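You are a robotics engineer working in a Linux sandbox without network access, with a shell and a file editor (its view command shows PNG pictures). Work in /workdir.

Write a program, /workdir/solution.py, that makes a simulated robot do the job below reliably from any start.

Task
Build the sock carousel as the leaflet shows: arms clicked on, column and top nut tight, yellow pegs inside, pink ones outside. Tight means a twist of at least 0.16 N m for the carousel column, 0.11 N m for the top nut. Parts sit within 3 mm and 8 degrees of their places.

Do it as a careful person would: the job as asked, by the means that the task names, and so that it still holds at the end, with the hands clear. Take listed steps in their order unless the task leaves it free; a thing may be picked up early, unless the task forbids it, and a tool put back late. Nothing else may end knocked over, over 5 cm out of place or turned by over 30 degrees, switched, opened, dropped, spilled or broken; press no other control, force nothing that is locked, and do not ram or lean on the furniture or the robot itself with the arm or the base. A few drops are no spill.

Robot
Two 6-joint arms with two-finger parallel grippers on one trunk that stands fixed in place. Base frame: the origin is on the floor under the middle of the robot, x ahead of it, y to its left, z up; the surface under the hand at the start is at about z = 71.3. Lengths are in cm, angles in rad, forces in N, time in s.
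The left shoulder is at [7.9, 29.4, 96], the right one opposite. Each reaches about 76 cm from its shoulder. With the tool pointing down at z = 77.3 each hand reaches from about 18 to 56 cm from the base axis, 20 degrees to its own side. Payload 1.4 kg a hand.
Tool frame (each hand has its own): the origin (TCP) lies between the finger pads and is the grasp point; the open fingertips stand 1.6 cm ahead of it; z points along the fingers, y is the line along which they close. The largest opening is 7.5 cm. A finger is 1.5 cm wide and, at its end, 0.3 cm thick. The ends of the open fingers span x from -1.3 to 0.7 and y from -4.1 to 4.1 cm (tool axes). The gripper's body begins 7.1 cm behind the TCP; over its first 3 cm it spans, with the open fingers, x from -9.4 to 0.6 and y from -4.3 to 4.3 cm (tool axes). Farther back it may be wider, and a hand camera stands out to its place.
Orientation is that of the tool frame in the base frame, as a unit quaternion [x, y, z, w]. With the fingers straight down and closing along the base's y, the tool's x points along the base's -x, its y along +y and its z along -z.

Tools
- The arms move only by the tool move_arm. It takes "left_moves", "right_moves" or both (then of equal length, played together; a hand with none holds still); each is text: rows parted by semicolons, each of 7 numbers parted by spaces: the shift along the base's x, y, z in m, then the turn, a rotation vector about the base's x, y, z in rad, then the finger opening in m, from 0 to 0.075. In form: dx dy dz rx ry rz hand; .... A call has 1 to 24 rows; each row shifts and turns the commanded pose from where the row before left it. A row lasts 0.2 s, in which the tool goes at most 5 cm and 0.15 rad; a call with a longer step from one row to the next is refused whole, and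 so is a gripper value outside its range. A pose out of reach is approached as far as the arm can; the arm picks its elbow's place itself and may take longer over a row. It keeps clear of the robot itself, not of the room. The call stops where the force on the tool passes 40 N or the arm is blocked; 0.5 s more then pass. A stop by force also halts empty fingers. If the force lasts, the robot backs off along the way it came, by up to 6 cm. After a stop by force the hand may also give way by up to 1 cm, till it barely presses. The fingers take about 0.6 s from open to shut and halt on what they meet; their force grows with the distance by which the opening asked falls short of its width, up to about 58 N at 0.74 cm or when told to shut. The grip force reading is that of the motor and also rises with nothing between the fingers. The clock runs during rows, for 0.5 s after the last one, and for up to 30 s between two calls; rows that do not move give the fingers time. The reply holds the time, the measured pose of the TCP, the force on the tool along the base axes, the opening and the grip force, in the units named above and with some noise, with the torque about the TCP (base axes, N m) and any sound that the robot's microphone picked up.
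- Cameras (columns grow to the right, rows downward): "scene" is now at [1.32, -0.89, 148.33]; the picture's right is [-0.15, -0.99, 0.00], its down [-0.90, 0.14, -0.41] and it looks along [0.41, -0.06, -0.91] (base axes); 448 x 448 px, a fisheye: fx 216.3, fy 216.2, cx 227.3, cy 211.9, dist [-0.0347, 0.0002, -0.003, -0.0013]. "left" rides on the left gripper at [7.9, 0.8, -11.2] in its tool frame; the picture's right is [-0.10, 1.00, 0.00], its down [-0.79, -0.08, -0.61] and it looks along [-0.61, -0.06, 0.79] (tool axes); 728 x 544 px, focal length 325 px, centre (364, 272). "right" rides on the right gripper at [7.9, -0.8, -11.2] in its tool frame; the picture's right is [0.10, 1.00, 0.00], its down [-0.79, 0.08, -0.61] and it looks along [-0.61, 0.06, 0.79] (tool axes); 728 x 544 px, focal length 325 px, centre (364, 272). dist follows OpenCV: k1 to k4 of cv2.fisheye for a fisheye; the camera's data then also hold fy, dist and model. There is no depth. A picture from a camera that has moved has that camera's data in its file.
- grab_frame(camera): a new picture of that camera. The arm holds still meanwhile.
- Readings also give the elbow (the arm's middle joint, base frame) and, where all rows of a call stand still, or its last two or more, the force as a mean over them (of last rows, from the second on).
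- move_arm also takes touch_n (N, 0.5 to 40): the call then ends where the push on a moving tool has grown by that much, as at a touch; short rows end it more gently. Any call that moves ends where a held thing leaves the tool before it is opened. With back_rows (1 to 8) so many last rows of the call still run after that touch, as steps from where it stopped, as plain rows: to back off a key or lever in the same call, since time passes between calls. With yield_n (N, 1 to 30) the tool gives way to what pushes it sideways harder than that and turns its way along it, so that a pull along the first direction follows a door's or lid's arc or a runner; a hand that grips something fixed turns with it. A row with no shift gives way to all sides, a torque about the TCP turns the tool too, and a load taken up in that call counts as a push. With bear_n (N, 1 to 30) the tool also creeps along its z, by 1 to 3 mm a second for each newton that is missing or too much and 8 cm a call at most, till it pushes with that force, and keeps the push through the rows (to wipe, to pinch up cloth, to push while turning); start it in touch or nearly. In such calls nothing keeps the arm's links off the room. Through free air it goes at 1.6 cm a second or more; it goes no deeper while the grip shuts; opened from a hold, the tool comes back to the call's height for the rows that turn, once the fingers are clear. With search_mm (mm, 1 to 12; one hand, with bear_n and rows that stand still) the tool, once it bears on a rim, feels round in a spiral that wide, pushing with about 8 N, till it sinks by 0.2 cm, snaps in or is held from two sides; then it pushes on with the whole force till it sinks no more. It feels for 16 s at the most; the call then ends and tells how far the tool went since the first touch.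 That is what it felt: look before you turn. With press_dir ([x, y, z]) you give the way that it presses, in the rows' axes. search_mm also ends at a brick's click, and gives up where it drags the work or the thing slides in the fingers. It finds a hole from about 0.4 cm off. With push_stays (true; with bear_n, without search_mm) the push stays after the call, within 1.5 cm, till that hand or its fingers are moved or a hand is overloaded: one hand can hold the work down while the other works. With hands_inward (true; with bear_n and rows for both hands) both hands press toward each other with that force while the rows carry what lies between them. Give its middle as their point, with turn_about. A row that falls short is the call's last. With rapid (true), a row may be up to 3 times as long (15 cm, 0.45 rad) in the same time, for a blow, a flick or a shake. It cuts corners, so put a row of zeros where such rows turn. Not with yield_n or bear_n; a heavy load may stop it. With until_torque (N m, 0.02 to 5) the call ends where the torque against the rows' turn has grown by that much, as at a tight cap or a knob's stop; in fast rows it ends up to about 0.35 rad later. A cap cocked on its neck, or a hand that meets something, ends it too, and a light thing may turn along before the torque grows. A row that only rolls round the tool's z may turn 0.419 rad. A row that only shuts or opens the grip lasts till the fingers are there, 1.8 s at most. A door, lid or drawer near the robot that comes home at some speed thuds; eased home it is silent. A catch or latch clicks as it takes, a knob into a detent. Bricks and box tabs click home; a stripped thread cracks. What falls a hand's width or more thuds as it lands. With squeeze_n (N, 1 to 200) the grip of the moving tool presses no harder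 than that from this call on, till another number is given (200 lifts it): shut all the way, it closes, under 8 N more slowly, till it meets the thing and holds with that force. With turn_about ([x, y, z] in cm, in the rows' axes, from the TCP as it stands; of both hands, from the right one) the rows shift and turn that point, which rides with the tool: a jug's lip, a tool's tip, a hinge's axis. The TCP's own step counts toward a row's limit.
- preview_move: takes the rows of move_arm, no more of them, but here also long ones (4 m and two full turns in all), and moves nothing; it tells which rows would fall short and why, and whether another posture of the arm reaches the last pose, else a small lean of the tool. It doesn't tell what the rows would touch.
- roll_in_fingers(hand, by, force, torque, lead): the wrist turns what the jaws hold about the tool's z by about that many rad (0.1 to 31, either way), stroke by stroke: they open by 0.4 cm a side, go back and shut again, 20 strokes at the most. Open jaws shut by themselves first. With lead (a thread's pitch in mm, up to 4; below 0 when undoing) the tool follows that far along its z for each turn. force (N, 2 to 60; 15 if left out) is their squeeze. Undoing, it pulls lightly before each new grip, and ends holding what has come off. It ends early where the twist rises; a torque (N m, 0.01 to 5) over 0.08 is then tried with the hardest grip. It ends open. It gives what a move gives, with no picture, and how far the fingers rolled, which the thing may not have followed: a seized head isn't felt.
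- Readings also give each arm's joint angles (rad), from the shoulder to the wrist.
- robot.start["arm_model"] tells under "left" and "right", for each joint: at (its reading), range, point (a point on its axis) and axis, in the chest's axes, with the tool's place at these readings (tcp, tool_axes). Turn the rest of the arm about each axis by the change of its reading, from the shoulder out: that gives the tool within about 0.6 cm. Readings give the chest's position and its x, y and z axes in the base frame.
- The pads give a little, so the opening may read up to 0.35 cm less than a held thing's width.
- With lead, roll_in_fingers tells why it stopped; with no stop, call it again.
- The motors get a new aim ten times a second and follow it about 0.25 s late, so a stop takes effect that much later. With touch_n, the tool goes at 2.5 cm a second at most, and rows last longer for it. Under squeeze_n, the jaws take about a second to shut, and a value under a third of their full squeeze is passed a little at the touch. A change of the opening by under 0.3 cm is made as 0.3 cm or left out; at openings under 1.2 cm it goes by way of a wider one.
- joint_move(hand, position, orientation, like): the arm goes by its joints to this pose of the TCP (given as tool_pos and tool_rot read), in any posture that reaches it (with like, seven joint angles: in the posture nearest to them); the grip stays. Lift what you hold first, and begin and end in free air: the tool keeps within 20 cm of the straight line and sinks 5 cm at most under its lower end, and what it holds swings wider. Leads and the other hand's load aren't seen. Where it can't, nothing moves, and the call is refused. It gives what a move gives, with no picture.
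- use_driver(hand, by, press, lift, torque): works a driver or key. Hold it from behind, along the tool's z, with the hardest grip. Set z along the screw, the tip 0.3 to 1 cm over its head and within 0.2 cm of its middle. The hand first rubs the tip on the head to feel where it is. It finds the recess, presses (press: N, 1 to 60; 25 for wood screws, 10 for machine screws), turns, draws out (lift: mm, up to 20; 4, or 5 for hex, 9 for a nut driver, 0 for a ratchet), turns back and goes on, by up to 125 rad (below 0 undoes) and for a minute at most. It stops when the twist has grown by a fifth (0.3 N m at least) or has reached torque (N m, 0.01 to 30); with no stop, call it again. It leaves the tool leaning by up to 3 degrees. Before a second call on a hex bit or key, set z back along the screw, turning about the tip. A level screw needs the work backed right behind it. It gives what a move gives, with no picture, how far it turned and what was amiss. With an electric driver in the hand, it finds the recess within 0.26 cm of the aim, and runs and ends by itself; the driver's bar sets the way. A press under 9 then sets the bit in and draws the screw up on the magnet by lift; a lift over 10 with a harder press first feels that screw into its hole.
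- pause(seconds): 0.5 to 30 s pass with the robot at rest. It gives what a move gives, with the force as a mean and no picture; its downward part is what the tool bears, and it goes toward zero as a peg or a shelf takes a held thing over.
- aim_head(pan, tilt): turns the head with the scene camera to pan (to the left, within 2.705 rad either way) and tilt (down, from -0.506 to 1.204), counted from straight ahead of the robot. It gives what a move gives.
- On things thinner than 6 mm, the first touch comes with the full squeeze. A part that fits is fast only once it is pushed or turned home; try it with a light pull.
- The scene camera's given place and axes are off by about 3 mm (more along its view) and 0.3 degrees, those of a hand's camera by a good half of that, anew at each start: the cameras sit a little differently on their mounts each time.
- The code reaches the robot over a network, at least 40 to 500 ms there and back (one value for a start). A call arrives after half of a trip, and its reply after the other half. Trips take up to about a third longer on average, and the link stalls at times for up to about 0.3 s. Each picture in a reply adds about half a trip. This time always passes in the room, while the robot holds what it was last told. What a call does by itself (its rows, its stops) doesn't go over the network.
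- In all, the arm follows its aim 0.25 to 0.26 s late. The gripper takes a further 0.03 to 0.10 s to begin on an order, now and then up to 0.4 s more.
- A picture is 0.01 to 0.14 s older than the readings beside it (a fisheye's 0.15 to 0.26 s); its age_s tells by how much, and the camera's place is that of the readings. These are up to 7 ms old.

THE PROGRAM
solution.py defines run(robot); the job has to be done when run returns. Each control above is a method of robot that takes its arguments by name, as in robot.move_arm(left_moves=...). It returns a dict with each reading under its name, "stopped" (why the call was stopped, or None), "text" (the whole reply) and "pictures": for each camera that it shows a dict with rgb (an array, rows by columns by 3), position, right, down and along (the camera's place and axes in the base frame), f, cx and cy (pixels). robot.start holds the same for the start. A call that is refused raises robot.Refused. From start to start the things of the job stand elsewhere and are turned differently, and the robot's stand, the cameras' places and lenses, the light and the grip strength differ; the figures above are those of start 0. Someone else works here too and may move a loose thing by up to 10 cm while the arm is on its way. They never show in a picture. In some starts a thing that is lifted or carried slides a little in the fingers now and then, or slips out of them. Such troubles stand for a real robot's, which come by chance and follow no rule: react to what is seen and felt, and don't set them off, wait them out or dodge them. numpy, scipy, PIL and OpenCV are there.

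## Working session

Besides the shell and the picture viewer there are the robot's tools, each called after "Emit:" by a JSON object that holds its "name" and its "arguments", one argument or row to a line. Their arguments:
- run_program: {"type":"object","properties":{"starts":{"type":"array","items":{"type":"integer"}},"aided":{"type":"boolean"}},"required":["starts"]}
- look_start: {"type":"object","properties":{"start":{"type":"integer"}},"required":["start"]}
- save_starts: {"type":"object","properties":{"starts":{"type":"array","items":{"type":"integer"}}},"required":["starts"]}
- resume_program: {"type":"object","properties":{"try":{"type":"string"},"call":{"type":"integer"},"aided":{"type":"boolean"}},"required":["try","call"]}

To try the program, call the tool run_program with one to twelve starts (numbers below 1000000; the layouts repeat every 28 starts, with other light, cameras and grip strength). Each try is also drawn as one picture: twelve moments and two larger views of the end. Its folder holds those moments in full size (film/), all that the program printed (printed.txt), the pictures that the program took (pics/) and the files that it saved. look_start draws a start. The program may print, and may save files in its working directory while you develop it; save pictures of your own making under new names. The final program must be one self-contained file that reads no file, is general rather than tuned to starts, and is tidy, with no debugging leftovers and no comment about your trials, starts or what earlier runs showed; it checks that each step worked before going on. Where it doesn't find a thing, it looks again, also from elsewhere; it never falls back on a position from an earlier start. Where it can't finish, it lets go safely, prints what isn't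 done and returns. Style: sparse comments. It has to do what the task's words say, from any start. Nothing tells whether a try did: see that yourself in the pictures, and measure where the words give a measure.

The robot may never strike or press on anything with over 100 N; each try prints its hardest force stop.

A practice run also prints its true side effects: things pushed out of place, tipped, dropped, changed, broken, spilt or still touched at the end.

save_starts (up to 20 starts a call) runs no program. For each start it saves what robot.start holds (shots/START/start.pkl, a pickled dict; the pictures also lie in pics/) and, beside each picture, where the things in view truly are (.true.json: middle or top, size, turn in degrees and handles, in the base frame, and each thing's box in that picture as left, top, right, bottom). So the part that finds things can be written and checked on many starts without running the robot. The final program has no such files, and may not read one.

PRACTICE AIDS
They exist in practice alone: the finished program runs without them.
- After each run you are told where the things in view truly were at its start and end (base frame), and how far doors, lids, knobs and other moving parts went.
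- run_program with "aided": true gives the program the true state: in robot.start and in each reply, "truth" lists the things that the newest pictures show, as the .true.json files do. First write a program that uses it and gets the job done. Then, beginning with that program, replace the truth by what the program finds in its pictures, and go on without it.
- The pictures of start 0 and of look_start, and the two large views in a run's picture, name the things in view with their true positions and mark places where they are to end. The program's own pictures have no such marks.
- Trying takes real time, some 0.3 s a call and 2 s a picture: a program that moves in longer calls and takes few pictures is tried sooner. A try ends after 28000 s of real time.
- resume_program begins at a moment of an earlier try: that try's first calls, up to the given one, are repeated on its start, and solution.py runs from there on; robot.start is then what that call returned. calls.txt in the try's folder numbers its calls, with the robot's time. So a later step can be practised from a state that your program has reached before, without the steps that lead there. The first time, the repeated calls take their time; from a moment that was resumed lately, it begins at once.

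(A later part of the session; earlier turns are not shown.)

```bash
cd /workdir && cat dev/src/b_shapes.py; cat dev/go dev/build.py dev/devrun.py
```

```text
# ---------------------------------------------------------------- the parts

def ring(radius, z, sides=32):
    return radius * outward(np.arange(sides) * 2 * PI / sides) + z * Z


def oblong(half_x, half_y, z, x=0.0, y=0.0):
    return np.array([[x + a * half_x, y + b * half_y, z] for a, b in ((1, -1), (1, 1), (-1, 1), (-1, -1))])


class Shape:
    """Convex solids, each lofted through level outlines, with the edges that a picture can show."""

    def __init__(self):
        self.solids, self.planes, self.holes, self.edge_list = [], [], [], []

    def solid(self, *levels, creases=(), outline=True):
        levels = np.array(levels)
        following = np.roll(levels, -1, 1)
        sides = unit(np.cross(following[:-1] - levels[:-1], levels[1:] - levels[:-1]))
        top = np.tile(Z, (1, levels.shape[1], 1))
        faces = np.concatenate([-top, sides, top])
        for i, k in np.ndindex(levels.shape[:2]):
            if outline or i in creases:
                self.edge_list.append((levels[i, k], following[i, k], faces[i, k], faces[i + 1, k], i in creases))
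            if outline and i + 1 < len(levels):
                self.edge_list.append((levels[i, k], levels[i + 1, k], sides[i, k - 1], sides[i, k], False))
        self.solids.append(levels.reshape(-1, 3))
        self.planes.append((np.vstack([sides.reshape(-1, 3), -Z, Z]),
                            np.r_[(sides * levels[:-1]).sum(2).ravel(), -levels[0, 0, 2], levels[-1, 0, 2]]))
        return self.finish()

    def hole(self, rim, facing=Z):
        self.holes.append((rim, facing))
        self.edge_list += [(a, b, facing, facing, True) for a, b in zip(rim, np.roll(rim, -1, 0))]
        return self.finish()

    def add(self, other, frame):
        turn, at = frame[:3, :3], frame[:3, 3]
        self.solids += [carry(frame, solid) for solid in other.solids]
        self.planes += [(normals @ turn.T, offsets + normals @ turn.T @ at) for normals, offsets in other.planes]
        self.edge_list += [(turn @ a + at, turn @ b + at, turn @ face_a, turn @ face_b, crease)
                           for a, b, face_a, face_b, crease in other.edge_list]
        return self.finish()

    def finish(self):
        self.start, self.end, self.face_a, self.face_b, self.crease = map(np.array, zip(*self.edge_list))
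        self.corners = np.vstack(self.solids)
        self.middle = (self.corners.min(0) + self.corners.max(0)) / 2
        self.radius = length(self.corners - self.middle).max()
        return self

    def hides(self, points, eye, margin=-0.01):
        hidden = np.zeros(len(points), bool)
        for normals, offsets in self.planes:
            slope = (eye - points) @ normals.T + 1e-12
            reach = (offsets + margin - points @ normals.T) / slope
            hidden |= np.where(slope < 0, reach, 0).max(1) < np.where(slope > 0, reach, 1).min(1)
        return hidden

    def edges(self, eye, step):
        """Points on the edges seen from eye, with the edges' directions."""
        sight = eye - (self.start + self.end) / 2
        a, b = (sight * self.face_a).sum(1) > 0, (sight * self.face_b).sum(1) > 0
        shown = np.flatnonzero((a != b) | (self.crease & a & b))
        span = self.end[shown] - self.start[shown]
        count = np.maximum(1, np.round(length(span) / step - 1)).astype(int)
        index = np.repeat(np.arange(len(shown)), count)
        share = (np.arange(len(index)) - (np.cumsum(count) - count)[index] + 1) / (count[index] + 1)
        points = self.start[shown][index] + span[index] * share[:, None]
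        free = ~self.hides(points, eye)
        return points[free], unit(span)[index][free], np.minimum(1, length(span) / count / step)[index][free]

    def on_table(self, frame):
        return shifted(frame, (TABLE - carry(frame, self.corners)[:, 2].min()) * Z)


FOOT_TOP, STUD_TOP = 2.2, 3.6
COLLAR_TOP, SPINDLE_TOP, COLUMN_TOP = 8.5, 10.75, 11.9
HUB_TOP, PIN_TOP, PIN_RADIUS = 1.13, 2.1, 1.95
ARM_TOP, ARM_END, PIN_HOLE = 1.0, 4.9, -4.03
PEG_HOLES = {'yellow': -0.03, 'pink': 3.67}
PEG_NECK, PEG_TOP = 4.0, 5.3
NUT_TOP = 2.0


def foot_shape():
    return (Shape().solid(ring(6.6, 0, 64), ring(6.6, 1.18, 64), ring(6.4, 1.38, 64), ring(2, FOOT_TOP, 64))
            .solid(ring(0.38, FOOT_TOP, 12), ring(0.38, STUD_TOP - 0.1, 12), ring(0.28, STUD_TOP, 12)))


def column_shape():
    return (Shape().solid(ring(1.69, 0), ring(1.69, 0.4), ring(1.32, 0.93))
            .solid(ring(1.32, 0.93), ring(1.32, 7.8))
            .solid(ring(1.32, 7.8), ring(1.61, 8.05), ring(1.61, COLLAR_TOP))
            .solid(ring(0.5, COLLAR_TOP, 16), ring(0.5, SPINDLE_TOP - 0.2, 16), ring(0.33, SPINDLE_TOP, 16))
            .solid(ring(0.28, SPINDLE_TOP, 12), ring(0.28, COLUMN_TOP, 12)))


def pins_shape(shape, shown):
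    for x, y, _ in ring(PIN_RADIUS, 0, 4):
        shape.solid(oblong(0.38, 0.38, HUB_TOP, x, y), oblong(0.38, 0.38, PIN_TOP - 0.1, x, y),
                    oblong(0.28, 0.28, PIN_TOP, x, y), creases=[0, 1] * shown, outline=shown)
    return shape


def disc_shape():
    return (Shape().solid(ring(2.9, 0, 48), ring(2.9, HUB_TOP, 48), creases=[1])
            .hole(ring(0.5, HUB_TOP, 16)).hole(ring(0.5, 0, 16), -Z))


def arm_shape():
    shape = Shape().solid(oblong(ARM_END, 0.9, 0), oblong(ARM_END, 0.9, ARM_TOP), creases=[1], outline=False)
    shape.hole(oblong(0.42, 0.42, ARM_TOP, PIN_HOLE))
    for x in PEG_HOLES.values():
        shape.hole(oblong(0.64, 0.44, ARM_TOP, x))
    return shape


def nut_shape():
    return (Shape().solid(ring(2.6, 0, 48), ring(2.6, 0.28, 48), creases=[1])
            .solid(ring(1.37, 0.28), ring(1.43, NUT_TOP - 0.22), ring(1.24, NUT_TOP), creases=[0]))


def rounded_box(half, radius, z):
    """The level outlines of a box with rounded edges whose middle is at height z."""
    polar, around = np.radians(np.mgrid[15:180:30, 15:360:30])
    ball = np.sin(polar)[..., None] * outward(around) - np.cos(polar)[..., None] * Z
    return radius * ball + np.sign(ball) * np.subtract(half, radius) + z * Z


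def peg_shape():
    return (Shape().solid(oblong(0.26, 0.37, 0), oblong(0.59, 0.38, 0.66), oblong(0.59, 0.38, PEG_NECK + 0.02))
            .solid(*rounded_box((1.0, 0.7, 0.65), 0.21, (PEG_NECK + PEG_TOP) / 2)))


@dataclass(eq=False)
class Kind:
    """rests: the ways it lies on a table, each with the yaws to try and a handicap; fold: its symmetry about z."""
    name: str
    colour: str
    count: int
    shape: Shape
    fold: int
    rests: list

    def like(self, frame, model):
        """The same pose, turned by the part's symmetry to lie nearest to model."""
        local = frame[:3, :3].T @ model[:3, :3]
        angle = np.arctan2(local[1, 0] - local[0, 1], local[0, 0] + local[1, 1])
        return frame @ about(Z, angle - wrap(angle, 2 * PI / self.fold) if self.fold else angle)


def yaws(count, span):
    return np.arange(count) * span / count


UPRIGHT, FLIPPED = np.eye(4), about(X, PI)
PEG_RESTS = [(UPRIGHT, yaws(12, PI), 0), (about(X, PI / 2 - 0.07), yaws(24, 2 * PI), 0.04),
             (about(Y, PI / 2 - 0.115), yaws(24, 2 * PI), 0.06)]
FOOT = Kind('foot', 'teal', 1, foot_shape(), 0, [(UPRIGHT, [0], 0)])
COLUMN = Kind('column', 'white', 1, column_shape(), 0,
              [(about(Y, PI / 2 + 0.01), yaws(36, 2 * PI), 0), (UPRIGHT, [0], 0)])
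HUB = Kind('hub', 'teal', 1, pins_shape(disc_shape(), False), 0, [(UPRIGHT, [0], 0)])
DISC, PINS = disc_shape(), pins_shape(Shape(), True)
ARM = Kind('arm', 'white', 4, arm_shape(), 1, [(UPRIGHT, yaws(48, 2 * PI), 0)])
NUT = Kind('nut', 'teal', 1, nut_shape(), 0, [(UPRIGHT, [0], 0)])
PEGS = {colour: Kind(colour + ' peg', colour, 4, peg_shape(), 2, PEG_RESTS) for colour in PEG_HOLES}
BLOCK = Kind('peg block', 'wood', 1, Shape().solid(oblong(4.5, 9, 0), oblong(4.5, 9, 2.4), creases=[1]), 2,
             [(UPRIGHT, yaws(30, PI), 0)])
KINDS = [FOOT, COLUMN, HUB, ARM, NUT, *PEGS.values(), BLOCK]


#!/bin/bash
# dev/go [RUN CALL [code]] : build solution.py that resumes from a saved state (or runs from the start)
cd /workdir
if [ -n "$1" ]; then d=$(ls -d runs/$(printf %03d ${1%%.*})_start$( [[ $1 == *.* ]] && echo ${1##*.} || echo '*')); echo $d; boot="robot,W=boot(robot,'/workdir/$d/state_$2.pkl')"; else boot="robot=Logged(robot); W=WORK[0]=Builder(robot)"; fi
cat > /tmp/main.py <<EOT
def run(robot):
    $boot
    try:
        ${3:-W.build()}
    except Exception: traceback.print_exc(file=sys.stdout)
    robot.save()
EOT
python3 dev/build.py dev/devrun.py dev/xlib.py /tmp/x.py /tmp/main.py && python3 -c "import solution" && python3 -m pyflakes solution.py 2>/dev/null | head
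import glob,sys,types
def source(extra=()):
    return ''.join(open(f).read() for f in sorted(glob.glob('/workdir/dev/src/[a-z]_*.py'))+list(extra))
def module():
    open('/workdir/dev/lib.py','w').write(source())
if __name__=='__main__':
    module(); open('/workdir/solution.py','w').write(source(sys.argv[1:]).rstrip()+'\n')
import pickle,time,sys,io,traceback
np.set_printoptions(precision=2,suppress=True,linewidth=200)
class Logged:
    def __init__(s,robot,base=0):
        s._r=robot; s.start=robot.start; s.Refused=robot.Refused; s.log=[]; s.n=base; s.truth=robot.start.get('truth')
    def __getattr__(s,name):
        def f(**kw):
            try: r=getattr(s._r,name)(**kw)
            except s.Refused as e:
                s.n+=1; s.log.append(dict(kind=name,kw=kw,refused=str(e),n=s.n)); raise
            s.n+=1; s.truth=r.get('truth',s.truth); d=dict(r)
            if d.get('pictures'): d['pictures']={c:dict(p,rgb=cv2.imencode('.png',p['rgb'])[1]) for c,p in d['pictures'].items()}
            s.log.append(dict(kind=name,kw=kw,r=d,n=s.n)); return r
        return f
    def save(s): pickle.dump(dict(start=s.start,log=s.log),open('log.pkl','wb'))
def _registry():
    g=globals(); reg={'kind%d'%i:k for i,k in enumerate(KINDS)}
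    reg.update({'cls'+n:v for n,v in g.items() if isinstance(v,type) and v.__module__==Hand.__module__})
    return reg
def dump_state(obj,name):
    reg={id(v):k for k,v in _registry().items()}
    class P(pickle.Pickler):
        def persistent_id(s,o):
            if isinstance(o,Logged): return 'robot'
            if isinstance(o,(Picture,Heights)): return 'none'
            return reg.get(id(o))
    P(open(name,'wb')).dump(obj)
def load_state(name,robot):
    reg=_registry(); reg['robot']=robot; reg['none']=None
    class U(pickle.Unpickler):
        def persistent_load(s,k): return reg[k]
    return U(open(name,'rb')).load()
def true_things(robot,word): return [t for t in robot.truth or [] if word in t['name']]
```

```bash
cd /workdir && cat dev/src/c_vision.py
```

```text
# ---------------------------------------------------------------- pictures

def finger_shape(side):
    def level(back, front, thickness, z):
        return oblong((front - back) / 2, thickness / 2, z, (front + back) / 2, side * thickness / 2)
    return (Shape().solid(level(-2.2, 0.6, 0.6, 0), level(-0.7, 0.45, 0.3, 1.6))
            .solid(level(-4.0, 0.65, 1.3, -2), level(-2.2, 0.6, 0.6, 0))
            .solid(level(-6.3, 0.7, 2.6, -4), level(-4.0, 0.65, 1.3, -2))
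            .solid(level(-10, 0.7, 2.6, -8), level(-10, 0.7, 2.6, -5.3), level(-6.3, 0.7, 2.6, -4)))


FINGERS = {side: finger_shape(side) for side in (-1, 1)}
PALM = Shape().solid(oblong(5.5, 5, -12, -4.8), oblong(5.5, 5, -5.7, -4.8))


def camera_pose(shot):
    frame = pose(shot['position'])
    u, _, v = np.linalg.svd(np.array([shot['right'], shot['down'], shot['along']]).T)
    frame[:3, :3] = u @ v
    return frame


def grow(mask, pixels):
    size = 2 * abs(int(pixels)) + 1
    kernel = cv2.getStructuringElement(cv2.MORPH_ELLIPSE, (size, size))
    return (cv2.dilate if pixels > 0 else cv2.erode)(mask.astype(np.uint8), kernel) > 0


TINTS = {'yellow': (0.75, 0.75, -1.5), 'pink': (1.5, -1.5, 0)}


class Picture:
    """A pinhole picture with its colour masks. free tells where none of the covers is in the way."""

    def __init__(self, rgb, camera, focal, centre, grey):
        self.rgb, self.camera, self.focal, self.centre = rgb.astype(np.float32), camera, focal, np.array(centre)
        self.size = np.array(rgb.shape[1::-1])
        smooth = cv2.GaussianBlur(self.rgb, (0, 0), 0.8) * (grey.mean() / grey) + 3
        red, blue = np.log(smooth[..., 0] / smooth[..., 1]), np.log(smooth[..., 2] / smooth[..., 1])
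        light = smooth.mean(2)
        table = (red < -0.1) & (red > -0.33) & (blue > 0.03)
        self.light = np.median(light[table]) if table.mean() > 0.02 else 2 * grey.mean()
        self.masks = {'table': table, 'teal': red < -0.42, 'pink': (red > 0.17) & (blue > 0.02),
                      'yellow': (blue < -0.3) & (blue + 2.2 * red < -0.2),
                      'wood': (red > 0.12) & (blue < -0.18) & (blue + 2.2 * red > -0.2),
                      'white': (np.abs(red) < 0.085) & (np.abs(blue) < 0.09) & (light > 0.8 * self.light)}
        self.free = np.ones(table.shape, bool)
        self.covers, self.view = [], None

    @property
    def eye(self):
        return self.camera[:3, 3]

    def project(self, points):
        local = (points - self.eye) @ self.camera[:3, :3]
        return local[..., :2] / np.maximum(local[..., 2:], 0.5) * self.focal + self.centre

    def index(self, points):
        pixels = np.round(self.project(points)).astype(int).clip(0, self.size - 1)
        return pixels[..., 1], pixels[..., 0]

    def depth(self, points):
        return (points - self.eye) @ self.camera[:3, 2]

    def cast(self, pixel, height):
        ray = self.camera[:3, :3] @ np.r_[(pixel - self.centre) / self.focal, 1]
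        return self.eye + ray * (height - self.eye[2]) / min(ray[2], -1e-3)

    def shows(self, points, skip=None):
        pixels = self.project(points)
        shown = ((pixels >= 4) & (pixels < self.size - 4)).all(-1) & (self.depth(points) > 2)
        doubtful = np.flatnonzero(shown)[~self.free[tuple(pixels[shown].astype(int).T[::-1])]]
        for shape, frame, margin in self.covers:
            if len(doubtful) and shape is not skip:
                back = inverse(frame)
                shown[doubtful] &= ~shape.hides(carry(back, points[doubtful]), point(back, self.eye), margin)
        return shown

    def draw(self, shape, frame, corner=(0, 0), size=None, scale=1.0, holes=False):
        """The outline of a shape, filled, in a window of the picture."""
        mask = np.zeros(tuple(self.size if size is None else size)[::-1], np.uint8)

        def fill(points, value):
            pixels = (self.project(carry(frame, points)) - corner + 0.5) * scale - 0.5
            cv2.fillConvexPoly(mask, cv2.convexHull(np.int32(pixels.clip(-5000, 5000) * 16)), value, cv2.LINE_8, 4)
        for solid in shape.solids:
            fill(solid, 1)
        for rim, facing in shape.holes if holes else ():
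            if (self.eye - point(frame, rim[0])) @ frame[:3, :3] @ facing > 0:
                fill(rim, 0)
        return mask > 0

    def window(self, shape, frame, margin):
        pixels = self.project(carry(frame, shape.corners)).clip(-300, self.size + 300)
        corner = np.floor(pixels.min(0) - margin).astype(int)
        return corner, np.ceil(pixels.max(0) + margin).astype(int) - corner

    def cover(self, shape, frame, margin):
        self.covers.append((shape, frame, margin))
        self.free &= ~grow(self.draw(shape, frame), 1.5 + abs(margin) * self.focal / 10)

    def covered(self, bodies, margin):
        twin = copy.copy(self)
        twin.free, twin.covers = self.free.copy(), list(self.covers)
        for shape, frame in bodies:
            twin.cover(shape, frame, margin)
        return twin

    def tinted(self, colour):
        """For the pegs' colours, a twin that shows how much there is of it rather than light and shade."""
        twin = copy.copy(self)
        if colour in TINTS:
            twin.rgb = np.dstack([self.rgb @ np.float32(TINTS[colour])] * 3)
        return twin

    def cover_hand(self, tool, opening):
        self.cover(PALM, tool, 0.2)
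        for side, finger in FINGERS.items():
            self.cover(finger, tool @ pose(side * opening / 2 * Y), 0.13)


def crop(image, corner, size):
    return cv2.warpAffine(image.astype(np.float32), np.float32([[1, 0, -corner[0]], [0, 1, -corner[1]]]),
                          (int(size[0]), int(size[1])), flags=cv2.INTER_NEAREST)


def find_edges(picture, pixels, normals, reach):
    """Distance along each normal to the nearest strong edge, and its strength."""
    steps = np.arange(-reach - 2, reach + 2.01, 0.5)
    along = np.c_[-normals[:, 1], normals[:, 0]]
    profile = 0
    for side in (-1, 0, 1):
        at = np.float32(pixels[:, None] + steps[:, None] * normals[:, None] + side * along[:, None])
        profile = profile + cv2.remap(picture.rgb, at[..., 0], at[..., 1], cv2.INTER_LINEAR) / 3
    rise, steps = length(profile[:, 4:] - profile[:, :-4]) * 95 / picture.light, steps[2:-2]
    peak = np.zeros_like(rise)
    peak[:, 1:-1] = (rise[:, 1:-1] >= rise[:, :-2]) & (rise[:, 1:-1] > rise[:, 2:])
    best = (rise * peak * np.exp(-0.8 * (steps / reach) ** 2)).argmax(1).clip(1, len(steps) - 2)
    rows = np.arange(len(best))
    a, b, c = (rise[rows, best + k] for k in (-1, 0, 1))
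    return steps[best] + (0.25 * (a - c) / np.minimum(a - 2 * b + c, -1e-6)).clip(-0.5, 0.5), b * peak[rows, best]


def edge_rows(picture, shape, frame, reach):
    """For each visible edge point: its miss in pixels, how a nudge of the shape moves it, strength and share."""
    eye = point(inverse(frame), picture.eye)
    points, directions, share = shape.edges(eye, 4 * length(eye - shape.middle) / picture.focal)
    points, directions = carry(frame, points), directions @ frame[:3, :3].T
    keep = picture.shows(points, shape)
    if keep.sum() < 6:
        return np.zeros(0), np.zeros((0, 6)), np.zeros(0), np.zeros(0)
    points, directions = points[keep], directions[keep]
    pixels = picture.project(points)
    along = unit(picture.project(points + 1e-3 * directions) - pixels)
    normals = np.c_[-along[:, 1], along[:, 0]]
    miss, strength = find_edges(picture, pixels, normals, reach)
    slope = np.c_[normals * picture.focal, -(normals * (pixels - picture.centre)).sum(1)]
    slope = slope / picture.depth(points)[:, None] @ picture.camera[:3, :3].T
    return miss, np.c_[slope, np.cross(points - frame[:3, 3], slope)], strength, share[keep]


def stiffness(spread, axes=np.eye(3)):
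    return both(axes) @ np.diag(1.0 / np.square(spread)) @ both(axes).T


@dataclass
class Fit:
    """frame with the information and pull of the edges about it, and the share of edges that were met."""
    frame: np.ndarray
    information: np.ndarray
    pull: np.ndarray
    met: float
    count: float


def fit(pictures, shape, start, prior, centre=None, reaches=(5, 4, 3, 2, 2)):
    """Moves a shape from start until its edges lie on those of the pictures; prior holds it to centre."""
    frame, centre = start, start if centre is None else centre
    for reach in reaches:
        miss, rows, strength, share = map(np.concatenate, zip(*(edge_rows(p, shape, frame, reach) for p in pictures)))
        step, rest = np.zeros(6), miss
        for _ in range(4):
            weight = share * np.minimum(strength / 25, 1) ** 2 / (1 + (3 * rest / reach) ** 2) ** 2
            information, pull = rows.T @ (rows * weight[:, None]), rows.T @ (weight * miss)
            step = np.linalg.solve(information + prior, pull + prior @ gap(centre, frame))
            rest = miss - rows @ step
        frame = nudge(frame, step)
    met = (share * (np.abs(rest) < 0.9) * np.minimum(strength / 15, 1)).sum() / (share.sum() + 1)
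    return Fit(frame, information, pull - information @ step, met, share.sum())


def agreement(picture, shape, frame, reach):
    """How well the shape's edges, as they stand, lie on edges of the picture."""
    miss, _, strength, share = edge_rows(picture, shape, frame, reach)
    return (share * np.tanh(strength / 15) * np.exp(-2 * (miss / reach) ** 2)).sum() / (share.sum() + 10)


def coverage(picture, kind, frame):
    """Shares of the outline that are in view and of the right colour, and of its border that is so too or is table."""
    if picture.depth(carry(frame, kind.shape.corners)).min() < 2:
        return 0, 0, 0, 0
    corner, size = picture.window(kind.shape, frame, 8)
    body = picture.draw(kind.shape, frame, corner, size)
    core = grow(picture.draw(kind.shape, frame, corner, size, holes=True), -1)
    border = grow(body, 5) & ~grow(body, 2)
    free, colour, table = (crop(m, corner, size) > 0
                           for m in (picture.free, picture.masks[kind.colour], picture.masks['table']))

    def share(mask, region):
        return (mask & region).sum() / (region.sum() + 1e-3)
    return share(free, body), share(colour, core & free), share(colour, border & free), share(table, border & free)


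def match_outline(picture, kind, frames, evidence, reach):
    """Slides each pose's outline over the evidence; gives the best score and shift in pixels for each."""
    middle = picture.project(point(frames[0], kind.shape.middle))
    extent = max(np.abs(picture.project(carry(frame, kind.shape.corners)) - middle).max() for frame in frames[::2])
    scale = min(1.0, 30 / extent)
    half, reach = int(extent * scale) + 5, int(reach * scale) + 2
    corner = middle + 0.5 - (half + reach) / scale
    warp = np.float32([[scale, 0, (0.5 - corner[0]) * scale - 0.5], [0, scale, (0.5 - corner[1]) * scale - 0.5]])
    patch = cv2.warpAffine(evidence, warp, (2 * (half + reach),) * 2)
    found = []
    for frame in frames:
        body = picture.draw(kind.shape, frame, corner + reach / scale, (2 * half, 2 * half), scale, holes=True)
        border = grow(body, 3) & ~body
        template = np.float32(body / (body.sum() + 1) - border / (border.sum() + 1))
        _, score, _, best = cv2.minMaxLoc(cv2.matchTemplate(patch, template, cv2.TM_CCORR))
        found.append((score, (np.array(best) - reach) / scale))
    return found


def snap(picture, kind, frame, reach):
    """Slides a pose sideways by up to reach, until its outline covers the part's colour."""
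    colour, table = (picture.masks[name] & picture.free for name in (kind.colour, 'table'))
    middle = point(frame, kind.shape.middle)
    if picture.depth(carry(frame, kind.shape.corners)).min() < 2:
        return frame
    (score, shift), = match_outline(picture, kind, [frame], np.float32(colour + 0.45 * ~(colour | table)),
                                    reach * picture.focal / picture.depth(middle))
    return shifted(frame, picture.cast(picture.project(middle) + shift, middle[2]) - middle) if score > 0.4 else frame


@dataclass
class Sighting:
    kind: Kind
    frame: np.ndarray
    fit: Fit
    score: float
    seen: float
    vote: float
    part: 'Part' = None


def lying_at(kind, rest, yaw, place):
    frame = kind.shape.on_table(about(Z, yaw) @ rest)
    return shifted(frame, (place - point(frame, kind.shape.middle)) * (X + Y))


def guesses(picture, kind, evidence, pixel, reach, area):
    for rest, turns, handicap in kind.rests:
        height = point(kind.shape.on_table(rest), kind.shape.middle)[2]
        place = picture.cast(pixel, height)
        if not kind.shape.radius + 1 < picture.depth(place) < 150:
            continue
        first = lying_at(kind, rest, 0, place)
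        if not 0.3 < area / (picture.draw(kind.shape, first).sum() + 1) < 6:
            continue
        frames = pose(place) @ about(Z, np.array(turns)) @ pose(-place) @ first
        found = match_outline(picture, kind, frames, evidence, reach)
        best = np.argmax([score for score, _ in found])
        if found[best][0] > 0.35:
            frame = lying_at(kind, rest, turns[best], picture.cast(pixel + found[best][1], height))
            yield frame, handicap
            if kind is COLUMN and len(turns) > 1:
                yield lying_at(kind, rest, turns[best] + PI, point(frame @ END_FOR_END, kind.shape.middle)), handicap


END_FOR_END = pose(COLLAR_TOP * Z, PI * X)
COLUMN_BODY = Shape().solid(ring(1.65, 0), ring(1.65, COLLAR_TOP))


def spindle_sign(picture, frame):
    """Positive if the column's thin spindle is seen where this pose has it, negative if it is seen to be missing."""
    axis = carry(frame, np.outer(np.linspace(COLLAR_TOP + 0.15, SPINDLE_TOP - 0.2, 12), Z))
    lanes = axis + np.outer([0, -0.5, 0.5], unit(np.cross(frame[:3, 2], axis[0] - picture.eye)))[:, None]
    index, pixels, masks = picture.index(lanes), picture.project(lanes), picture.masks
    hidden = grow(picture.draw(COLUMN_BODY, frame), 1) | masks['pink'] | masks['yellow'] | masks['wood']
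    shown = (picture.shows(lanes.reshape(-1, 3)).reshape(3, -1) & ~hidden[index]).all(0)
    along = unit(pixels[0, -1] - pixels[0, 0])
    miss, strength = find_edges(picture, pixels[1:].reshape(-1, 2), np.tile([-along[1], along[0]], (24, 1)), 2.5)
    edges = (np.tanh(strength / 20) * np.exp(-(miss / 2) ** 2)).reshape(2, -1).sum(0)
    return shown @ (edges - 0.7 - 0.5 * (masks['table'] | masks['teal'])[index][0]) / max(shown.sum(), 6)


def match_holes(picture, frame):
    """An arm's pose near frame, perhaps end for end, in which its bright top and dark holes match best."""
    grid = np.dstack(np.meshgrid(np.arange(-80, 81), np.arange(-24, 25), ARM_TOP * 10)) / 10
    face = np.abs(grid[12:-12, 28:-28, :2])
    pattern = np.float32((face < [ARM_END, 0.85]).all(2)) * 0.6 + 0.4
    for rim, _ in ARM.shape.holes:
        pattern[(np.abs(grid[12:-12, 28:-28] - rim.mean(0)) <= np.ptp(rim, axis=0) / 2 + 0.01).all(2)] = 0
    options = []
    for trial in frame @ about(Z, np.linspace(-0.2, 0.2, 11)):
        spots = carry(trial, grid)
        at = np.float32(picture.project(spots))
        light = cv2.remap(picture.rgb, at[..., 0], at[..., 1], cv2.INTER_LINEAR).min(2)
        shown = picture.free[picture.index(spots)] & (light > 0)
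        light = np.float32(np.where(shown, light, 0.8 * np.percentile(light * shown, 90)))
        for flip in (0, 1):
            scores = cv2.matchTemplate(light, pattern[:, ::1 - 2 * flip].copy(), cv2.TM_CCOEFF)
            _, score, _, best = cv2.minMaxLoc(scores)
            options.append((score, trial @ pose([best[0] / 10 - 2.8, best[1] / 10 - 1.2, 0], PI * flip * Z)))
    return max(options, key=lambda option: option[0])[1]


def judge(picture, kind, guess, handicap, slack):
    guess = match_holes(picture, guess) if kind is ARM else guess
    prior = stiffness([1, 1, 0.03 + slack, *[0.005 + slack / 12] * 2, 0.3])
    result = fit([picture], kind.shape, guess, prior)
    seen, inside, outside, table = coverage(picture, kind, result.frame)
    score = (inside - outside + result.met) / 2 - handicap - max(0, 0.25 - table) * 2 - max(0, 0.7 - seen)
    score -= 0.03 * ((result.frame[2, 3] - guess[2, 3]) / (0.1 + slack)) ** 2
    vote = 0.0
    if kind is COLUMN and guess[2, 2] < 0.5:
        vote = spindle_sign(picture, result.frame) - spindle_sign(picture, result.frame @ END_FOR_END)
    middle = point(result.frame, kind.shape.middle)
    place = picture.cast(picture.project(middle), point(guess, kind.shape.middle)[2])
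    frame = about(Z, gap(result.frame, guess)[5]) @ guess
    return Sighting(kind, shifted(frame, place - point(frame, kind.shape.middle)), result,
                    score + 0.1 * min(vote, 0), seen, vote)


def detect(picture, room, slack, kinds=KINDS):
    """The parts that rest on the table in a picture whose camera is known to within slack."""
    sightings = []
    for colour in dict.fromkeys(kind.colour for kind in kinds):
        mask = picture.masks[colour] & picture.free
        if colour == 'white':
            mask &= ~picture.draw(LEAFLET, room.leaflet)
        mask = grow(grow(grow(mask, 1), -2), 1)
        evidence = np.float32(mask) + 0.45 * (~picture.free | picture.masks['pink'] | picture.masks['yellow']) * ~mask
        evidence = cv2.GaussianBlur(np.float32(evidence), (0, 0), 0.7)
        for _ in range(3):
            count, labels, boxes, centres = cv2.connectedComponentsWithStats(np.uint8(mask))
            for k in range(1, count):
                area, blob = boxes[k, 4], labels == k
                if area < 50 or not room.holds(picture.cast(centres[k], TABLE + 1), -1.5 - 2 * slack):
                    continue
                options = [judge(picture, kind, guess, handicap, slack) for kind in kinds if kind.colour == colour
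                           for guess, handicap in guesses(picture, kind, evidence, centres[k],
                                                          boxes[k, 2:4].max() / 2, area)]
                best = max(options, key=lambda option: option.score, default=None)
                if best and best.score > 0.5 and room.holds(best.frame[:3, 3], -0.5 - 2 * slack):
                    sightings.append(best)
                    taken = grow(picture.draw(best.kind.shape, best.fit.frame), 3)
                    evidence[taken] = np.minimum(evidence[taken], 0.3)
                    blob &= taken
                mask &= ~blob
            mask = grow(grow(mask, -2), 2)
    return sightings


# ---------------------------------------------------------------- the room

def plan_view(shot, scale=6):
    """The fisheye's picture as a pinhole would take it that looks straight down."""
    fisheye = camera_pose(shot)
    eye = fisheye[:3, 3]
    xs, ys = np.meshgrid(np.arange(125, -5, -1 / scale), np.arange(70, -100, -1 / scale), indexing='ij')
    local = (np.dstack([xs, ys, np.full_like(xs, TABLE)]) - eye) @ fisheye[:3, :3]
    off_axis = np.arctan2(length(local[..., :2]), local[..., 2])
    bent = off_axis * (1 + sum(k * off_axis ** (2 * i + 2) for i, k in enumerate(shot['dist'])))
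    at = np.float32(unit(local[..., :2]) * bent[..., None] * [shot['f'], shot['fy']]
                    + [shot['cx'] - 0.5, shot['cy'] - 0.5])
    rgb = cv2.remap(shot['rgb'], at[..., 0], at[..., 1], cv2.INTER_CUBIC)
    camera = pose(eye)
    camera[:3, :3] = np.array([-Y, -X, -Z]).T
    colours = shot['rgb'].reshape(-1, 3).astype(float)
    grey = np.median(colours[colours.mean(1) > np.percentile(colours.mean(1), 70)], 0)
    return Picture(rgb, camera, scale * (eye[2] - TABLE), ((70 - eye[1]) * scale, (125 - eye[0]) * scale), grey)


LEAFLET_HALF, LEAFLET_DEPTH, LEAFLET_TOP = 21.0, 19.3, 26.5
LEAFLET = Shape().solid(oblong(10, LEAFLET_HALF + 0.4, 0, 9.8), oblong(0.5, LEAFLET_HALF + 0.4, LEAFLET_TOP, LEAFLET_DEPTH))


class Room:
    """The table, with x toward the wall behind it, and the leaflet that leans on that wall, from its front edge."""

    def __init__(self, plan):
        blue = cv2.blur(np.float32(plan.masks['table'] | plan.masks['teal']), (9, 9)) > 0.5
        count, labels, boxes, _ = cv2.connectedComponentsWithStats(np.uint8(grow(grow(blue, -5), 5)))
        if count < 2:
            raise Trouble('the table is not in view')
        rows, columns = np.nonzero(labels[::2, ::2] == 1 + boxes[1:, 4].argmax())
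        rays = np.c_[(2 * np.c_[columns, rows] - plan.centre) / plan.focal, np.ones(len(rows))]
        points = plan.eye + rays @ plan.camera[:3, :3].T * (plan.eye[2] - TABLE)
        middle, sides, turn = cv2.minAreaRect(np.float32(points[:, :2]))
        self.table = pose([*middle, TABLE], wrap(np.radians(turn) + PI / 2 * (sides[0] > sides[1]), PI) * Z)
        self.low, self.high = np.percentile(carry(inverse(self.table), points)[:, :2], [0.1, 99.9], 0)
        self.leaflet = self.find_leaflet(plan)

    def find_leaflet(self, plan):
        def border(inset):
            rise = np.array([1, 0, LEAFLET_TOP / LEAFLET_DEPTH])
            corners = [inset * X + (LEAFLET_HALF - inset) * side * Y for side in (1, -1)]
            return np.vstack([np.linspace(*corners, 60)] + [np.linspace(at, at + 6 * rise, 15) for at in corners])
        paper = cv2.GaussianBlur(np.float32(plan.masks['white']) - plan.masks['table'], (0, 0), 2)
        best = self.table @ pose([self.high[0] - LEAFLET_DEPTH, 0, 0])
        for pace, across in ((1, 50), (0.2, 6)):
            steps = np.array(list(product(range(-4, 5), range(-across, across + 1), range(-4, 5)))) * pace
            frames = best @ pose(steps * (X + Y), np.outer(steps[:, 2], 0.03 * Z))
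            inner, outer = (paper[plan.index(carry(frames, border(inset)))].mean(1) for inset in (0.7, -0.7))
            best = frames[np.argmax(inner - outer)]
        return best

    def holds(self, points, margin):
        """Whether these places lie on the open table, at least margin from its rim and from the leaflet."""
        top, sheet = ((points - frame[:3, 3]) @ frame[:3, :2] for frame in (self.table, self.leaflet))
        within = ((top > self.low + margin) & (top < self.high - margin)).all(-1)
        return within & ((sheet[..., 0] < -margin) | (np.abs(sheet[..., 1]) > LEAFLET_HALF + margin))


class Trouble(Exception):
    pass


class NoWay(Trouble):
    pass
```

```bash
cd /workdir && cat dev/src/d_arm.py; cat dev/xlib.py; cat /tmp/x.py
```

```text
# ---------------------------------------------------------------- the arms' geometry

UPPER_ARM, FOREARM, WRIST, SHOULDER_OFFSET, ELBOW_BEND = 26.4, 25.22, 7.44, 2.0, 0.2403
FLANGE = pose([4.4, 0, 16.6])
LINKS = pose([(0, 0, 0), (SHOULDER_OFFSET, 0, 0), (0, 0, UPPER_ARM), (0, 0, FOREARM), (0, 0, WRIST), (0, 0, 0)])
AXES = np.array([Z, Y, Y, Y, X, Z])
BENDS = np.array([0, 0, -ELBOW_BEND, ELBOW_BEND, 0, 0])
# mass in kg, the link that bears it and its place on that link
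MASSES = [(1.3, 1, (0, 0, 13)), (0.9, 2, (0, 0, 13)), (0.4, 3, (0, 0, 4)), (0.4, 4, (0, 0, 3.5)), (0.7, 5, (1.8, 0, 9))]
# what the readings may be off by: joint zeros, shoulder's pose, camera's mount, flex per N m, play
ERROR_SPREAD = np.r_[[0.035] * 6, 0.8, 0.8, 0.8, 0.015, 0.015, 0.001, [0.17] * 3, [0.003] * 3,
                     1e-5, 0.002, 0.003, 0.008, 0.015, 1e-5, [0.001] * 6]
USUAL_ERRORS = np.r_[np.zeros(18), 0, 0.0007, 0, 0.008, 0.008, 0, -0.0028, -0.001, -0.0002, -0.0006, -0.0011, -0.0012]


def chain(joints):
    """The poses of the six links and of the tool, seen from the shoulder."""
    frames = [np.eye(4)]
    for k in range(6):
        frames.append(frames[-1] @ LINKS[k] @ about(AXES[k], joints[..., k] + BENDS[k]))
    return frames[1:] + [frames[-1] @ FLANGE]


def solve_chain(tool):
    """The joints that put the tool there; nan where it is out of reach."""
    wrist = point(tool, -FLANGE[:3, 3])
    swing = heading(wrist)
    local = spin(np.multiply.outer(-swing, Z)) @ tool[..., :3, :3]
    pitch = np.arctan2(local[..., 0, 2], local[..., 2, 2]) % (2 * PI)
    out = length(wrist[..., :2]) - SHOULDER_OFFSET - WRIST * np.sin(pitch)
    up = wrist[..., 2] - WRIST * np.cos(pitch)
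    cosine = (out ** 2 + up ** 2 - UPPER_ARM ** 2 - FOREARM ** 2) / (2 * UPPER_ARM * FOREARM)
    elbow = np.arccos(np.where(np.abs(cosine) < 1, cosine, np.nan))
    lift = np.arctan2(out, up) - np.arctan2(FOREARM * np.sin(elbow), UPPER_ARM + FOREARM * np.cos(elbow))
    return np.stack([swing, lift, elbow + ELBOW_BEND, pitch - lift - elbow - ELBOW_BEND,
                     np.arcsin(-local[..., 1, 2].clip(-1, 1)), np.arctan2(local[..., 1, 0], local[..., 1, 1])], -1)


def weight_torques(joints):
    links, torques = chain(joints), np.zeros_like(joints)
    for mass, bearer, place in MASSES:
        centre = point(links[bearer], place)
        for k in range(bearer + 1):
            moment = np.cross(centre - links[k][..., :3, 3], -0.0981 * mass * Z)
            torques[..., k] += (moment * (links[k][..., :3, :3] @ AXES[k])).sum(-1)
    return torques


def read_pose(reply, name):
    return pose(reply[name + '_tool_pos'], Rotation.from_quat(reply[name + '_tool_rot']).as_rotvec())


class Linkage:
    """One arm: where its readings put the tool, and where the tool truly is by the errors learnt so far."""

    def __init__(self, name, start):
        model = start['arm_model'][name]
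        self.name, self.side = name, model['axis'][0][2]
        self.shoulder = pose(np.round(start['chest position'], 1) + [*model['point'][0][:2], 0])
        self.low, self.high = np.sort([self.from_reading(ends) for ends in np.array(model['range']).T], 0)
        self.low[2] = 0.42
        self.mount = inverse(read_pose(start, name)) @ camera_pose(start['pictures'][name])
        self.errors = USUAL_ERRORS.copy()

    def from_reading(self, reading):
        return (np.delete(reading, 2) - [0, 0, 0, 0, PI / 2, 0]) * [self.side, 1, 1, 1, self.side, self.side]

    def to_reading(self, joints):
        return np.insert(joints * [self.side, 1, 1, 1, self.side, self.side] + [0, 0, 0, 0, PI / 2, 0], 2, 0)

    def read_tool(self, joints):
        return self.shoulder @ chain(joints)[-1]

    def read_joints(self, tool):
        return solve_chain(inverse(self.shoulder) @ tool)

    def base(self, errors):
        return self.shoulder @ pose(errors[..., 6:9], errors[..., 9:12])

    def links(self, joints, gears=0.0, errors=None):
        """gears tells for each joint, from -1 to 1, at which end of its play the motor stands."""
        errors = self.errors if errors is None else errors
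        base = self.base(errors)
        return [base @ frame for frame in chain(joints + self.bias(joints, errors) + errors[..., 24:] * gears)]

    @staticmethod
    def bias(joints, errors):
        return errors[..., :6] + errors[..., 18:24] * weight_torques(joints)

    def tool(self, joints):
        return self.links(joints)[-1]

    def lens(self, errors=None):
        errors = self.errors if errors is None else errors
        return self.mount @ pose(errors[..., 12:15], errors[..., 15:18])

    def camera(self, joints, gears, errors):
        return self.links(joints, gears, errors)[-1] @ self.lens(errors)

    def joints_for(self, tool):
        true = solve_chain(inverse(self.base(self.errors)) @ tool)
        return true - self.bias(np.nan_to_num(true) - self.errors[:6], self.errors)

    def leeway(self, joints):
        """How far the nearest joint is from its limit."""
        return np.nan_to_num(np.minimum(joints - self.low, self.high - joints).min(-1), nan=-1)


# ---------------------------------------------------------------- the map

@dataclass(eq=False)
class Part:
    """votes: the evidence that a lying column points the way its frame has it."""
    kind: Kind
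    frame: np.ndarray
    merit: float = 0.0
    seen_at: int = 0
    looks: int = 0
    rest: np.ndarray = None
    votes: float = 1.0

    @property
    def middle(self):
        return point(self.frame, self.kind.shape.middle)

    @property
    def upright(self):
        return self.frame[2, 2] > 0.97

    def overlaps(self, other):
        if (self.kind is BLOCK) != (other.kind is BLOCK):
            return False
        outlines = [cv2.convexHull(np.float32(carry(p.frame, p.kind.shape.corners)[:, :2])) for p in (self, other)]
        return cv2.intersectConvexConvex(*outlines)[0] > 0.3 * min(map(cv2.contourArea, outlines))


@dataclass
class View:
    """What one picture told: (part, its pose seen from the camera, the information on that) for each part."""
    arm: Linkage
    joints: np.ndarray
    gears: np.ndarray
    camera: np.ndarray
    notes: list = field(default_factory=list)


def measurement(picture, sighting, part):
    axes, result = both(picture.camera[:3, :3]), sighting.fit
    spread = np.linalg.inv(result.information + stiffness([3, 3, 3, 0.6, 0.6, 0.6]))
    frame = part.kind.like(nudge(result.frame, spread @ result.pull), part.frame)
    floor = np.diag(np.square([0.02, 0.02, 0.004 * picture.depth(part.middle), 0.01, 0.01, 0.01]))
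    return part, inverse(picture.camera) @ frame, np.linalg.inv(axes.T @ spread @ axes + floor)


class Map:
    """The loose things on the table. Seeing them from many postures also reveals the arms' errors."""

    def __init__(self, room, arms):
        self.room, self.arms, self.parts, self.views, self.clock = room, arms, [], [], 0

    def of(self, kind):
        return [part for part in self.parts if part.kind is kind]

    def sure(self, kind):
        return [part for part in self.of(kind) if part.looks and part.merit > 0.5]

    def put(self, kind, frame, merit, old=None):
        self.parts = [part for part in self.parts if part is not old] + [Part(kind, frame, merit, looks=1, rest=frame)]

    def prune(self, loose):
        """Drops doubles, and doubtful parts beyond the number of their kind that is loose."""
        ranked, self.parts = sorted(self.parts, key=lambda part: -part.merit), []
        for part in ranked:
            spare = len(self.sure(part.kind)) >= loose(part.kind) and part.merit < 0.7
            if not spare and not any(part.overlaps(other) for other in self.parts):
                self.parts.append(part)

    def common_shift(self, sightings, slack):
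        offers = [(part.middle - point(s.frame, s.kind.shape.middle), k)
                  for k, s in enumerate(sightings) for part in self.of(s.kind)]
        offers = [(shift * (X + Y), k) for shift, k in offers if length(shift) < max(5 * slack, 2)]

        def support(shift):
            near = [(k, length(other - shift)) for other, k in offers]
            return sum(max(np.exp(-d * d / 2) for j, d in near if j == k) for k in {k for k, _ in near})
        return max([np.zeros(3)] + [shift for shift, _ in offers], key=lambda s: support(s) - 0.1 * length(s))

    def absorb(self, picture, sightings, slack):
        self.clock += 1
        shift, news = self.common_shift(sightings, slack), []
        for sighting in sightings:
            frame, kind = shifted(sighting.frame, shift), sighting.kind
            middle = point(frame, kind.shape.middle)
            depth = picture.depth(middle)
            merit = sighting.score * min(1, sighting.seen + 0.1) * min(1, 25 / depth) ** 0.5
            if kind is COLUMN and self.outvoted(frame, sighting.vote, slack + 0.02 * depth):
                continue
            same = [part for part in self.of(kind)
                    if part.seen_at < self.clock and self.agrees(part, frame, slack + 0.02 * depth)]
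            sighting.part = min(same, key=lambda other: length(other.middle - middle), default=None)
            if sighting.part:
                sighting.part.merit, sighting.part.seen_at = max(sighting.part.merit, merit), self.clock
                sighting.part.votes += sighting.vote
            else:
                news.append((sighting, Part(kind, frame, merit, self.clock, rest=frame, votes=sighting.vote)))
        if slack <= 0.5:
            self.parts = [part for part in self.parts if part.seen_at == self.clock
                          or not self.is_gone(picture, replace(part, frame=shifted(part.frame, -shift)))]
        for sighting, part in news:
            rivals = [other for other in self.parts if self.clash(picture, part, other, slack)]
            sure = sighting.score > 0.75 and sighting.seen > 0.8 and part.merit > 0.6
            if all(other.seen_at < self.clock and (sure or part.merit > 0.9 * other.merit) for other in rivals):
                self.parts = [other for other in self.parts if other not in rivals] + [part]
                sighting.part = part
        for sighting in sightings:
            if sighting.part:
                sighting.part.looks += picture.view.arm is not None
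                if sighting.score > 0.65 and (picture.view.arm is not None or sighting.kind not in PEGS.values()):
                    picture.view.notes.append(measurement(picture, sighting, sighting.part))
        if picture.view.notes:
            self.views.append(picture.view)

    def outvoted(self, frame, vote, slack):
        """Whether a column is known to lie the other way round; if this vote tips the scale, that one is dropped."""
        for part in self.of(COLUMN):
            if self.agrees(part, frame @ END_FOR_END, slack):
                part.votes, part.seen_at = part.votes - vote, self.clock
                if part.votes >= 0:
                    return True
                self.parts.remove(part)
        return False

    def clash(self, picture, new, old, slack):
        """Whether the two would stand in each other's place, or are drawn from the same patch of the picture."""
        if length(new.middle - old.middle) > new.kind.shape.radius + old.kind.shape.radius + 3:
            return False
        if new.overlaps(old):
            return True
        if new.kind.colour != old.kind.colour or old.seen_at == self.clock:
            return False
        a, b = (picture.draw(part.kind.shape, part.frame) for part in (new, old))
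        return (a & b).sum() > 0.4 * min(a.sum(), b.sum()) or length(new.middle - old.middle) < 1.2 + 0.7 * slack

    @staticmethod
    def agrees(part, frame, slack):
        kind = part.kind
        step = gap(kind.like(frame, part.frame), part.frame)
        return (length(step[3:]) < 0.15 + 0.5 / kind.shape.radius
                and length(step[:3]) < 0.2 + 1.2 * slack + (part.looks < 2))

    @staticmethod
    def is_gone(picture, part):
        shape = part.kind.shape
        if not 2 + shape.radius < picture.depth(part.middle) < 45:
            return False
        body = picture.draw(shape, part.frame)
        shown = body & picture.free
        return (shown.sum() > max(60, 0.4 * body.sum()) and picture.masks['table'][shown].mean() > 0.6
                and picture.masks[part.kind.colour][shown].mean() < 0.3)

    def adjust(self, rounds=3):
        """Least squares over the arms' errors and the parts' poses, with each camera's own jitter folded in."""
        parts = list({note[0]: None for view in self.views for note in view.notes})
        size = len(ERROR_SPREAD)
        slots = {arm: size * k + np.arange(size) for k, arm in enumerate(self.arms)}
        slots.update({part: size * len(self.arms) + 6 * k + np.arange(6) for k, part in enumerate(parts)})
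        total = size * len(self.arms) + 6 * len(parts)
        for _ in range(rounds):
            normal, pull = np.zeros((total, total)), np.zeros(total)

            def add(index, rows, weight, miss):
                normal[np.ix_(index, index)] += rows.T @ weight @ rows
                pull[index] -= rows.T @ weight @ miss
            for arm in self.arms:
                add(slots[arm], np.eye(size), np.diag(ERROR_SPREAD ** -2.0), arm.errors - USUAL_ERRORS)
            for part in parts:
                give = 1 if part.upright else 5
                add(slots[part], np.eye(6), stiffness([30, 30, 0.02 * give, 0.005 * give, 0.005 * give, 3]),
                    gap(part.frame, part.rest))
            for view, camera, slopes in self.cameras():
                count = len(view.notes)
                frames = np.array([note[0].frame for note in view.notes])
                miss = gap(inverse(camera) @ frames, np.array([note[1] for note in view.notes])).ravel()
                axes = both(camera[:3, :3]).T
                by_camera = -(axes @ lever(frames[:, :3, 3] - camera[:3, 3])).reshape(-1, 6)
                jitter = stiffness([0.06] * 3 + [0.0025] * 3 if view.arm else [0.4, 0.4, 0.7] + [0.006] * 3)
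                trust = np.ones(count)
                for _ in range(3):
                    weight = np.zeros((count, 6, count, 6))
                    for k, note in enumerate(view.notes):
                        weight[k, :, k] = trust[k] * note[2]
                    weight = weight.reshape(6 * count, -1)
                    gain = np.linalg.solve(jitter + by_camera.T @ weight @ by_camera, by_camera.T @ weight)
                    rest = (miss - by_camera @ gain @ miss).reshape(-1, 6)
                    trust = np.array([1 / (1 + r @ note[2] @ r / 15) for r, note in zip(rest, view.notes)])
                rows, index = np.kron(np.eye(count), axes), np.concatenate([slots[note[0]] for note in view.notes])
                if view.arm:
                    rows, index = np.c_[rows, by_camera @ slopes], np.r_[index, slots[view.arm]]
                add(index, rows, weight - weight @ by_camera @ gain, miss)
            step = np.linalg.solve(normal, pull)
            for arm in self.arms:
                arm.errors = arm.errors + step[slots[arm]]
            for part in parts:
                part.frame = nudge(part.frame, step[slots[part]])

    def cameras(self):
        for arm in [None] + self.arms:
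            views = [view for view in self.views if view.arm is arm]
            if arm is None:
                yield from ((view, view.camera, None) for view in views)
            elif views:
                trials = arm.errors + np.vstack([np.zeros(len(ERROR_SPREAD)), 1e-5 * np.eye(len(ERROR_SPREAD))])
                joints, gears = (np.array([[getattr(view, key)] for view in views]) for key in ('joints', 'gears'))
                cameras = arm.camera(joints, gears, trials)
                slopes = np.swapaxes(gap(cameras[:, 1:], cameras[:, :1]), 1, 2) / 1e-5
                yield from zip(views, cameras[:, 0], slopes)

def log(*a):
    if QUIET: print(*a,file=open('trace.txt','a'))
    else: print(*a)
QUIET=True
def tr(robot,*words): return [(x['centre'],x['yaw'],x['tilt'],x['foot_top_z'][0]) for w in words for x in true_things(robot,w) if 'thumb' not in x['name']]
def near(robot,word,p,r=4): return [(x['centre'],x['yaw'],x['tilt'],x['foot_top_z'][0]) for x in true_things(robot,word) if length(np.array(x['centre'])[:2]-p[:2])<r and x['centre'][2]>p[2]-5]
def trace(*a):
    W=WORK[0]
    log('[%d]'%W.robot.n if W else '',*['%.2f'%x if isinstance(x,float) else x for x in a])
def say(h,tag,word=None):
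    r=h.reply; t=r['text']; extra=[l for l in t.split('\n') if not l.startswith(('left','right','time','chest','head'))]
    print('[%d] %s t=%.0f'%(h.robot.n,tag,r['time_s']),h.here[:3,3],'lag',np.round((h.joints-h.aim)*100,1),'w %.2f F'%h.width,h.force,'T',h.torque,'|',' '.join(extra)[:200],near(h.robot,word,h.here[:3,3]) if word else '')
def boot(robot,path):
    import re
    robot=Logged(robot,int(re.findall(r'(\d+)\.pkl',path)[0])); W=load_state(path,robot); WORK[0]=W
    for h in W.hands:
        if not hasattr(h,'gears'): h.gears=np.tanh((h.aim-h.reading)/0.003); h.heard=''
    for v in W.map.views:
        if not hasattr(v,'gears'): v.gears=None if v.lag is None else np.tanh(v.lag/0.003); W.map.old=True
    if W.map.__dict__.pop('old',0): W.map.adjust()
    W.__dict__.setdefault('tight',{COLUMN}); W.doubt=0
    if W.carousel: W.carousel.__dict__.setdefault('lost',False)
    for h in W.hands: h.__dict__.setdefault('last_held',np.full(3,-100.))
    if W.carousel: W.carousel.__dict__.setdefault('skews',np.zeros(4)); W.carousel.__dict__.setdefault('unchecked',[]); W.carousel.update()
    if hasattr(W.room,'frame'):
        L=pickle.load(open(path.rsplit('/',1)[0]+'/log.pkl','rb')); p=[e['r']['pictures']['scene'] for e in L['log'] if e['kw'].get('camera')=='scene'][0]
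        W.room=W.map.room=Room(plan_view(dict(p,rgb=cv2.imdecode(p['rgb'],1)))); W.ground=Heights.ground(W.room,W.hands)
    return robot,W
def checkpoint(W,loud=True):
    dump_state(W,'state_%d.pkl'%W.robot.n); log('== state %d t=%.0f cpu=%.0f'%(W.robot.n,max(h.reply['time_s'] for h in W.hands),time.process_time()),[(k.name,i) for k,i in W.carousel.filled][-1:])
def report(W,robot=None):
    for q in W.map.parts: print('  %-11s'%q.kind.name,q.middle,'%.0f'%(heading(q.frame[:3,0 if q.upright else 2])*57.3),q.upright,q.looks,'%.2f'%q.merit)
def overlay(p,items,box=(164,30,564,400),sc=2):
    x0,y0,x1,y1=box
    im=cv2.resize(np.uint8(p.rgb[y0:y1,x0:x1,::-1]),None,fx=sc,fy=sc,interpolation=cv2.INTER_CUBIC); im=np.uint8(255*(im/255.)**0.7)
    for shape,frame,col in items:
        eye=point(inverse(frame),p.eye); pts,_,_=shape.edges(eye,3*length(eye-shape.middle)/p.focal); pts=carry(frame,pts); pts=pts[p.shows(pts,shape)]
        for u in (p.project(pts)-[x0,y0]+0.5)*sc-0.5: cv2.circle(im,(int(u[0]*16),int(u[1]*16)),12,col,-1,cv2.LINE_AA,4)
    return im
def debug(hand,p,held=None,slot=None):
    W=WORK[0]; n=hand.robot.n; C=W.carousel; b,c=LAST[:2]; arm=LAST[2] if len(LAST)>2 else None
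    im=overlay(p,([(hand.load.kind.shape,held,(0,0,255))] if held is not None else [])+[(C.stem,b.frame,(0,255,255))]+([(ARM.shape,arm.frame,(0,255,0))] if arm else [(C.rotor,c.frame,(0,255,0))] if c else []))
    m=' '.join('%.2f/%d'%(x.met,x.count) for x in (b,c,arm) if x)
    cv2.putText(im,'%d %s'%(n,m),(5,25),0,0.8,(255,255,0),2); cv2.imwrite('ov_%04d.jpg'%n,im)
    extra=''
    if held is not None and hand.load.kind is ARM:
        hub=tr(hand.robot,'hub'); me=sorted(true_things(hand.robot,'carousel arm'),key=lambda x:length(np.array(x['centre'])-held[:3,3]))[:1]
        if hub and me: extra='SKEW seen %.1f true %.0f'%(-gap(slot,held)[5]*57.3,wrap(me[0]['yaw']-hub[0][1],90))
    if held is not None:
        kind=hand.load.kind; mid=point(held,kind.shape.middle); T=hand.robot.truth or []
        ref,word=(point(arm.frame,ARM.shape.middle),'carousel arm') if arm else (point(c.frame,HUB.shape.middle),'hub') if kind is ARM else (point(b.frame,FOOT.shape.middle),'foot')
        near1=lambda w,p:min([np.array(x['centre']) for x in T if w in x['name'] and 'block' not in x['name']]+[np.full(3,999.)],key=lambda q:length(q-p))
        sight=unit(point(held,FITTINGS[kind].lip)-p.eye); true=near1(kind.name.split()[-1],mid)-near1(word,ref); e=mid-ref-true; e0=point(hand.here@hand.load.taken,kind.shape.middle)-ref-true
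        extra+=' ERR %s lean %.0f along %.2f prior %.2f lat %.2f'%(kind.name.split()[0],hand.load.move.grip.leans[0]*57.3,e@sight,e0@sight,length(e-e@sight*sight))
    log('   [%d] met'%n,m,'dz %.2f'%(b.frame[2,3]-74),'spun',C.spun[:3,3],np.round(angles(C.spun[:3,:3])*57.3,1),[t[1:3] for t in tr(hand.robot,'hub')],extra)
WORK=[None]
```

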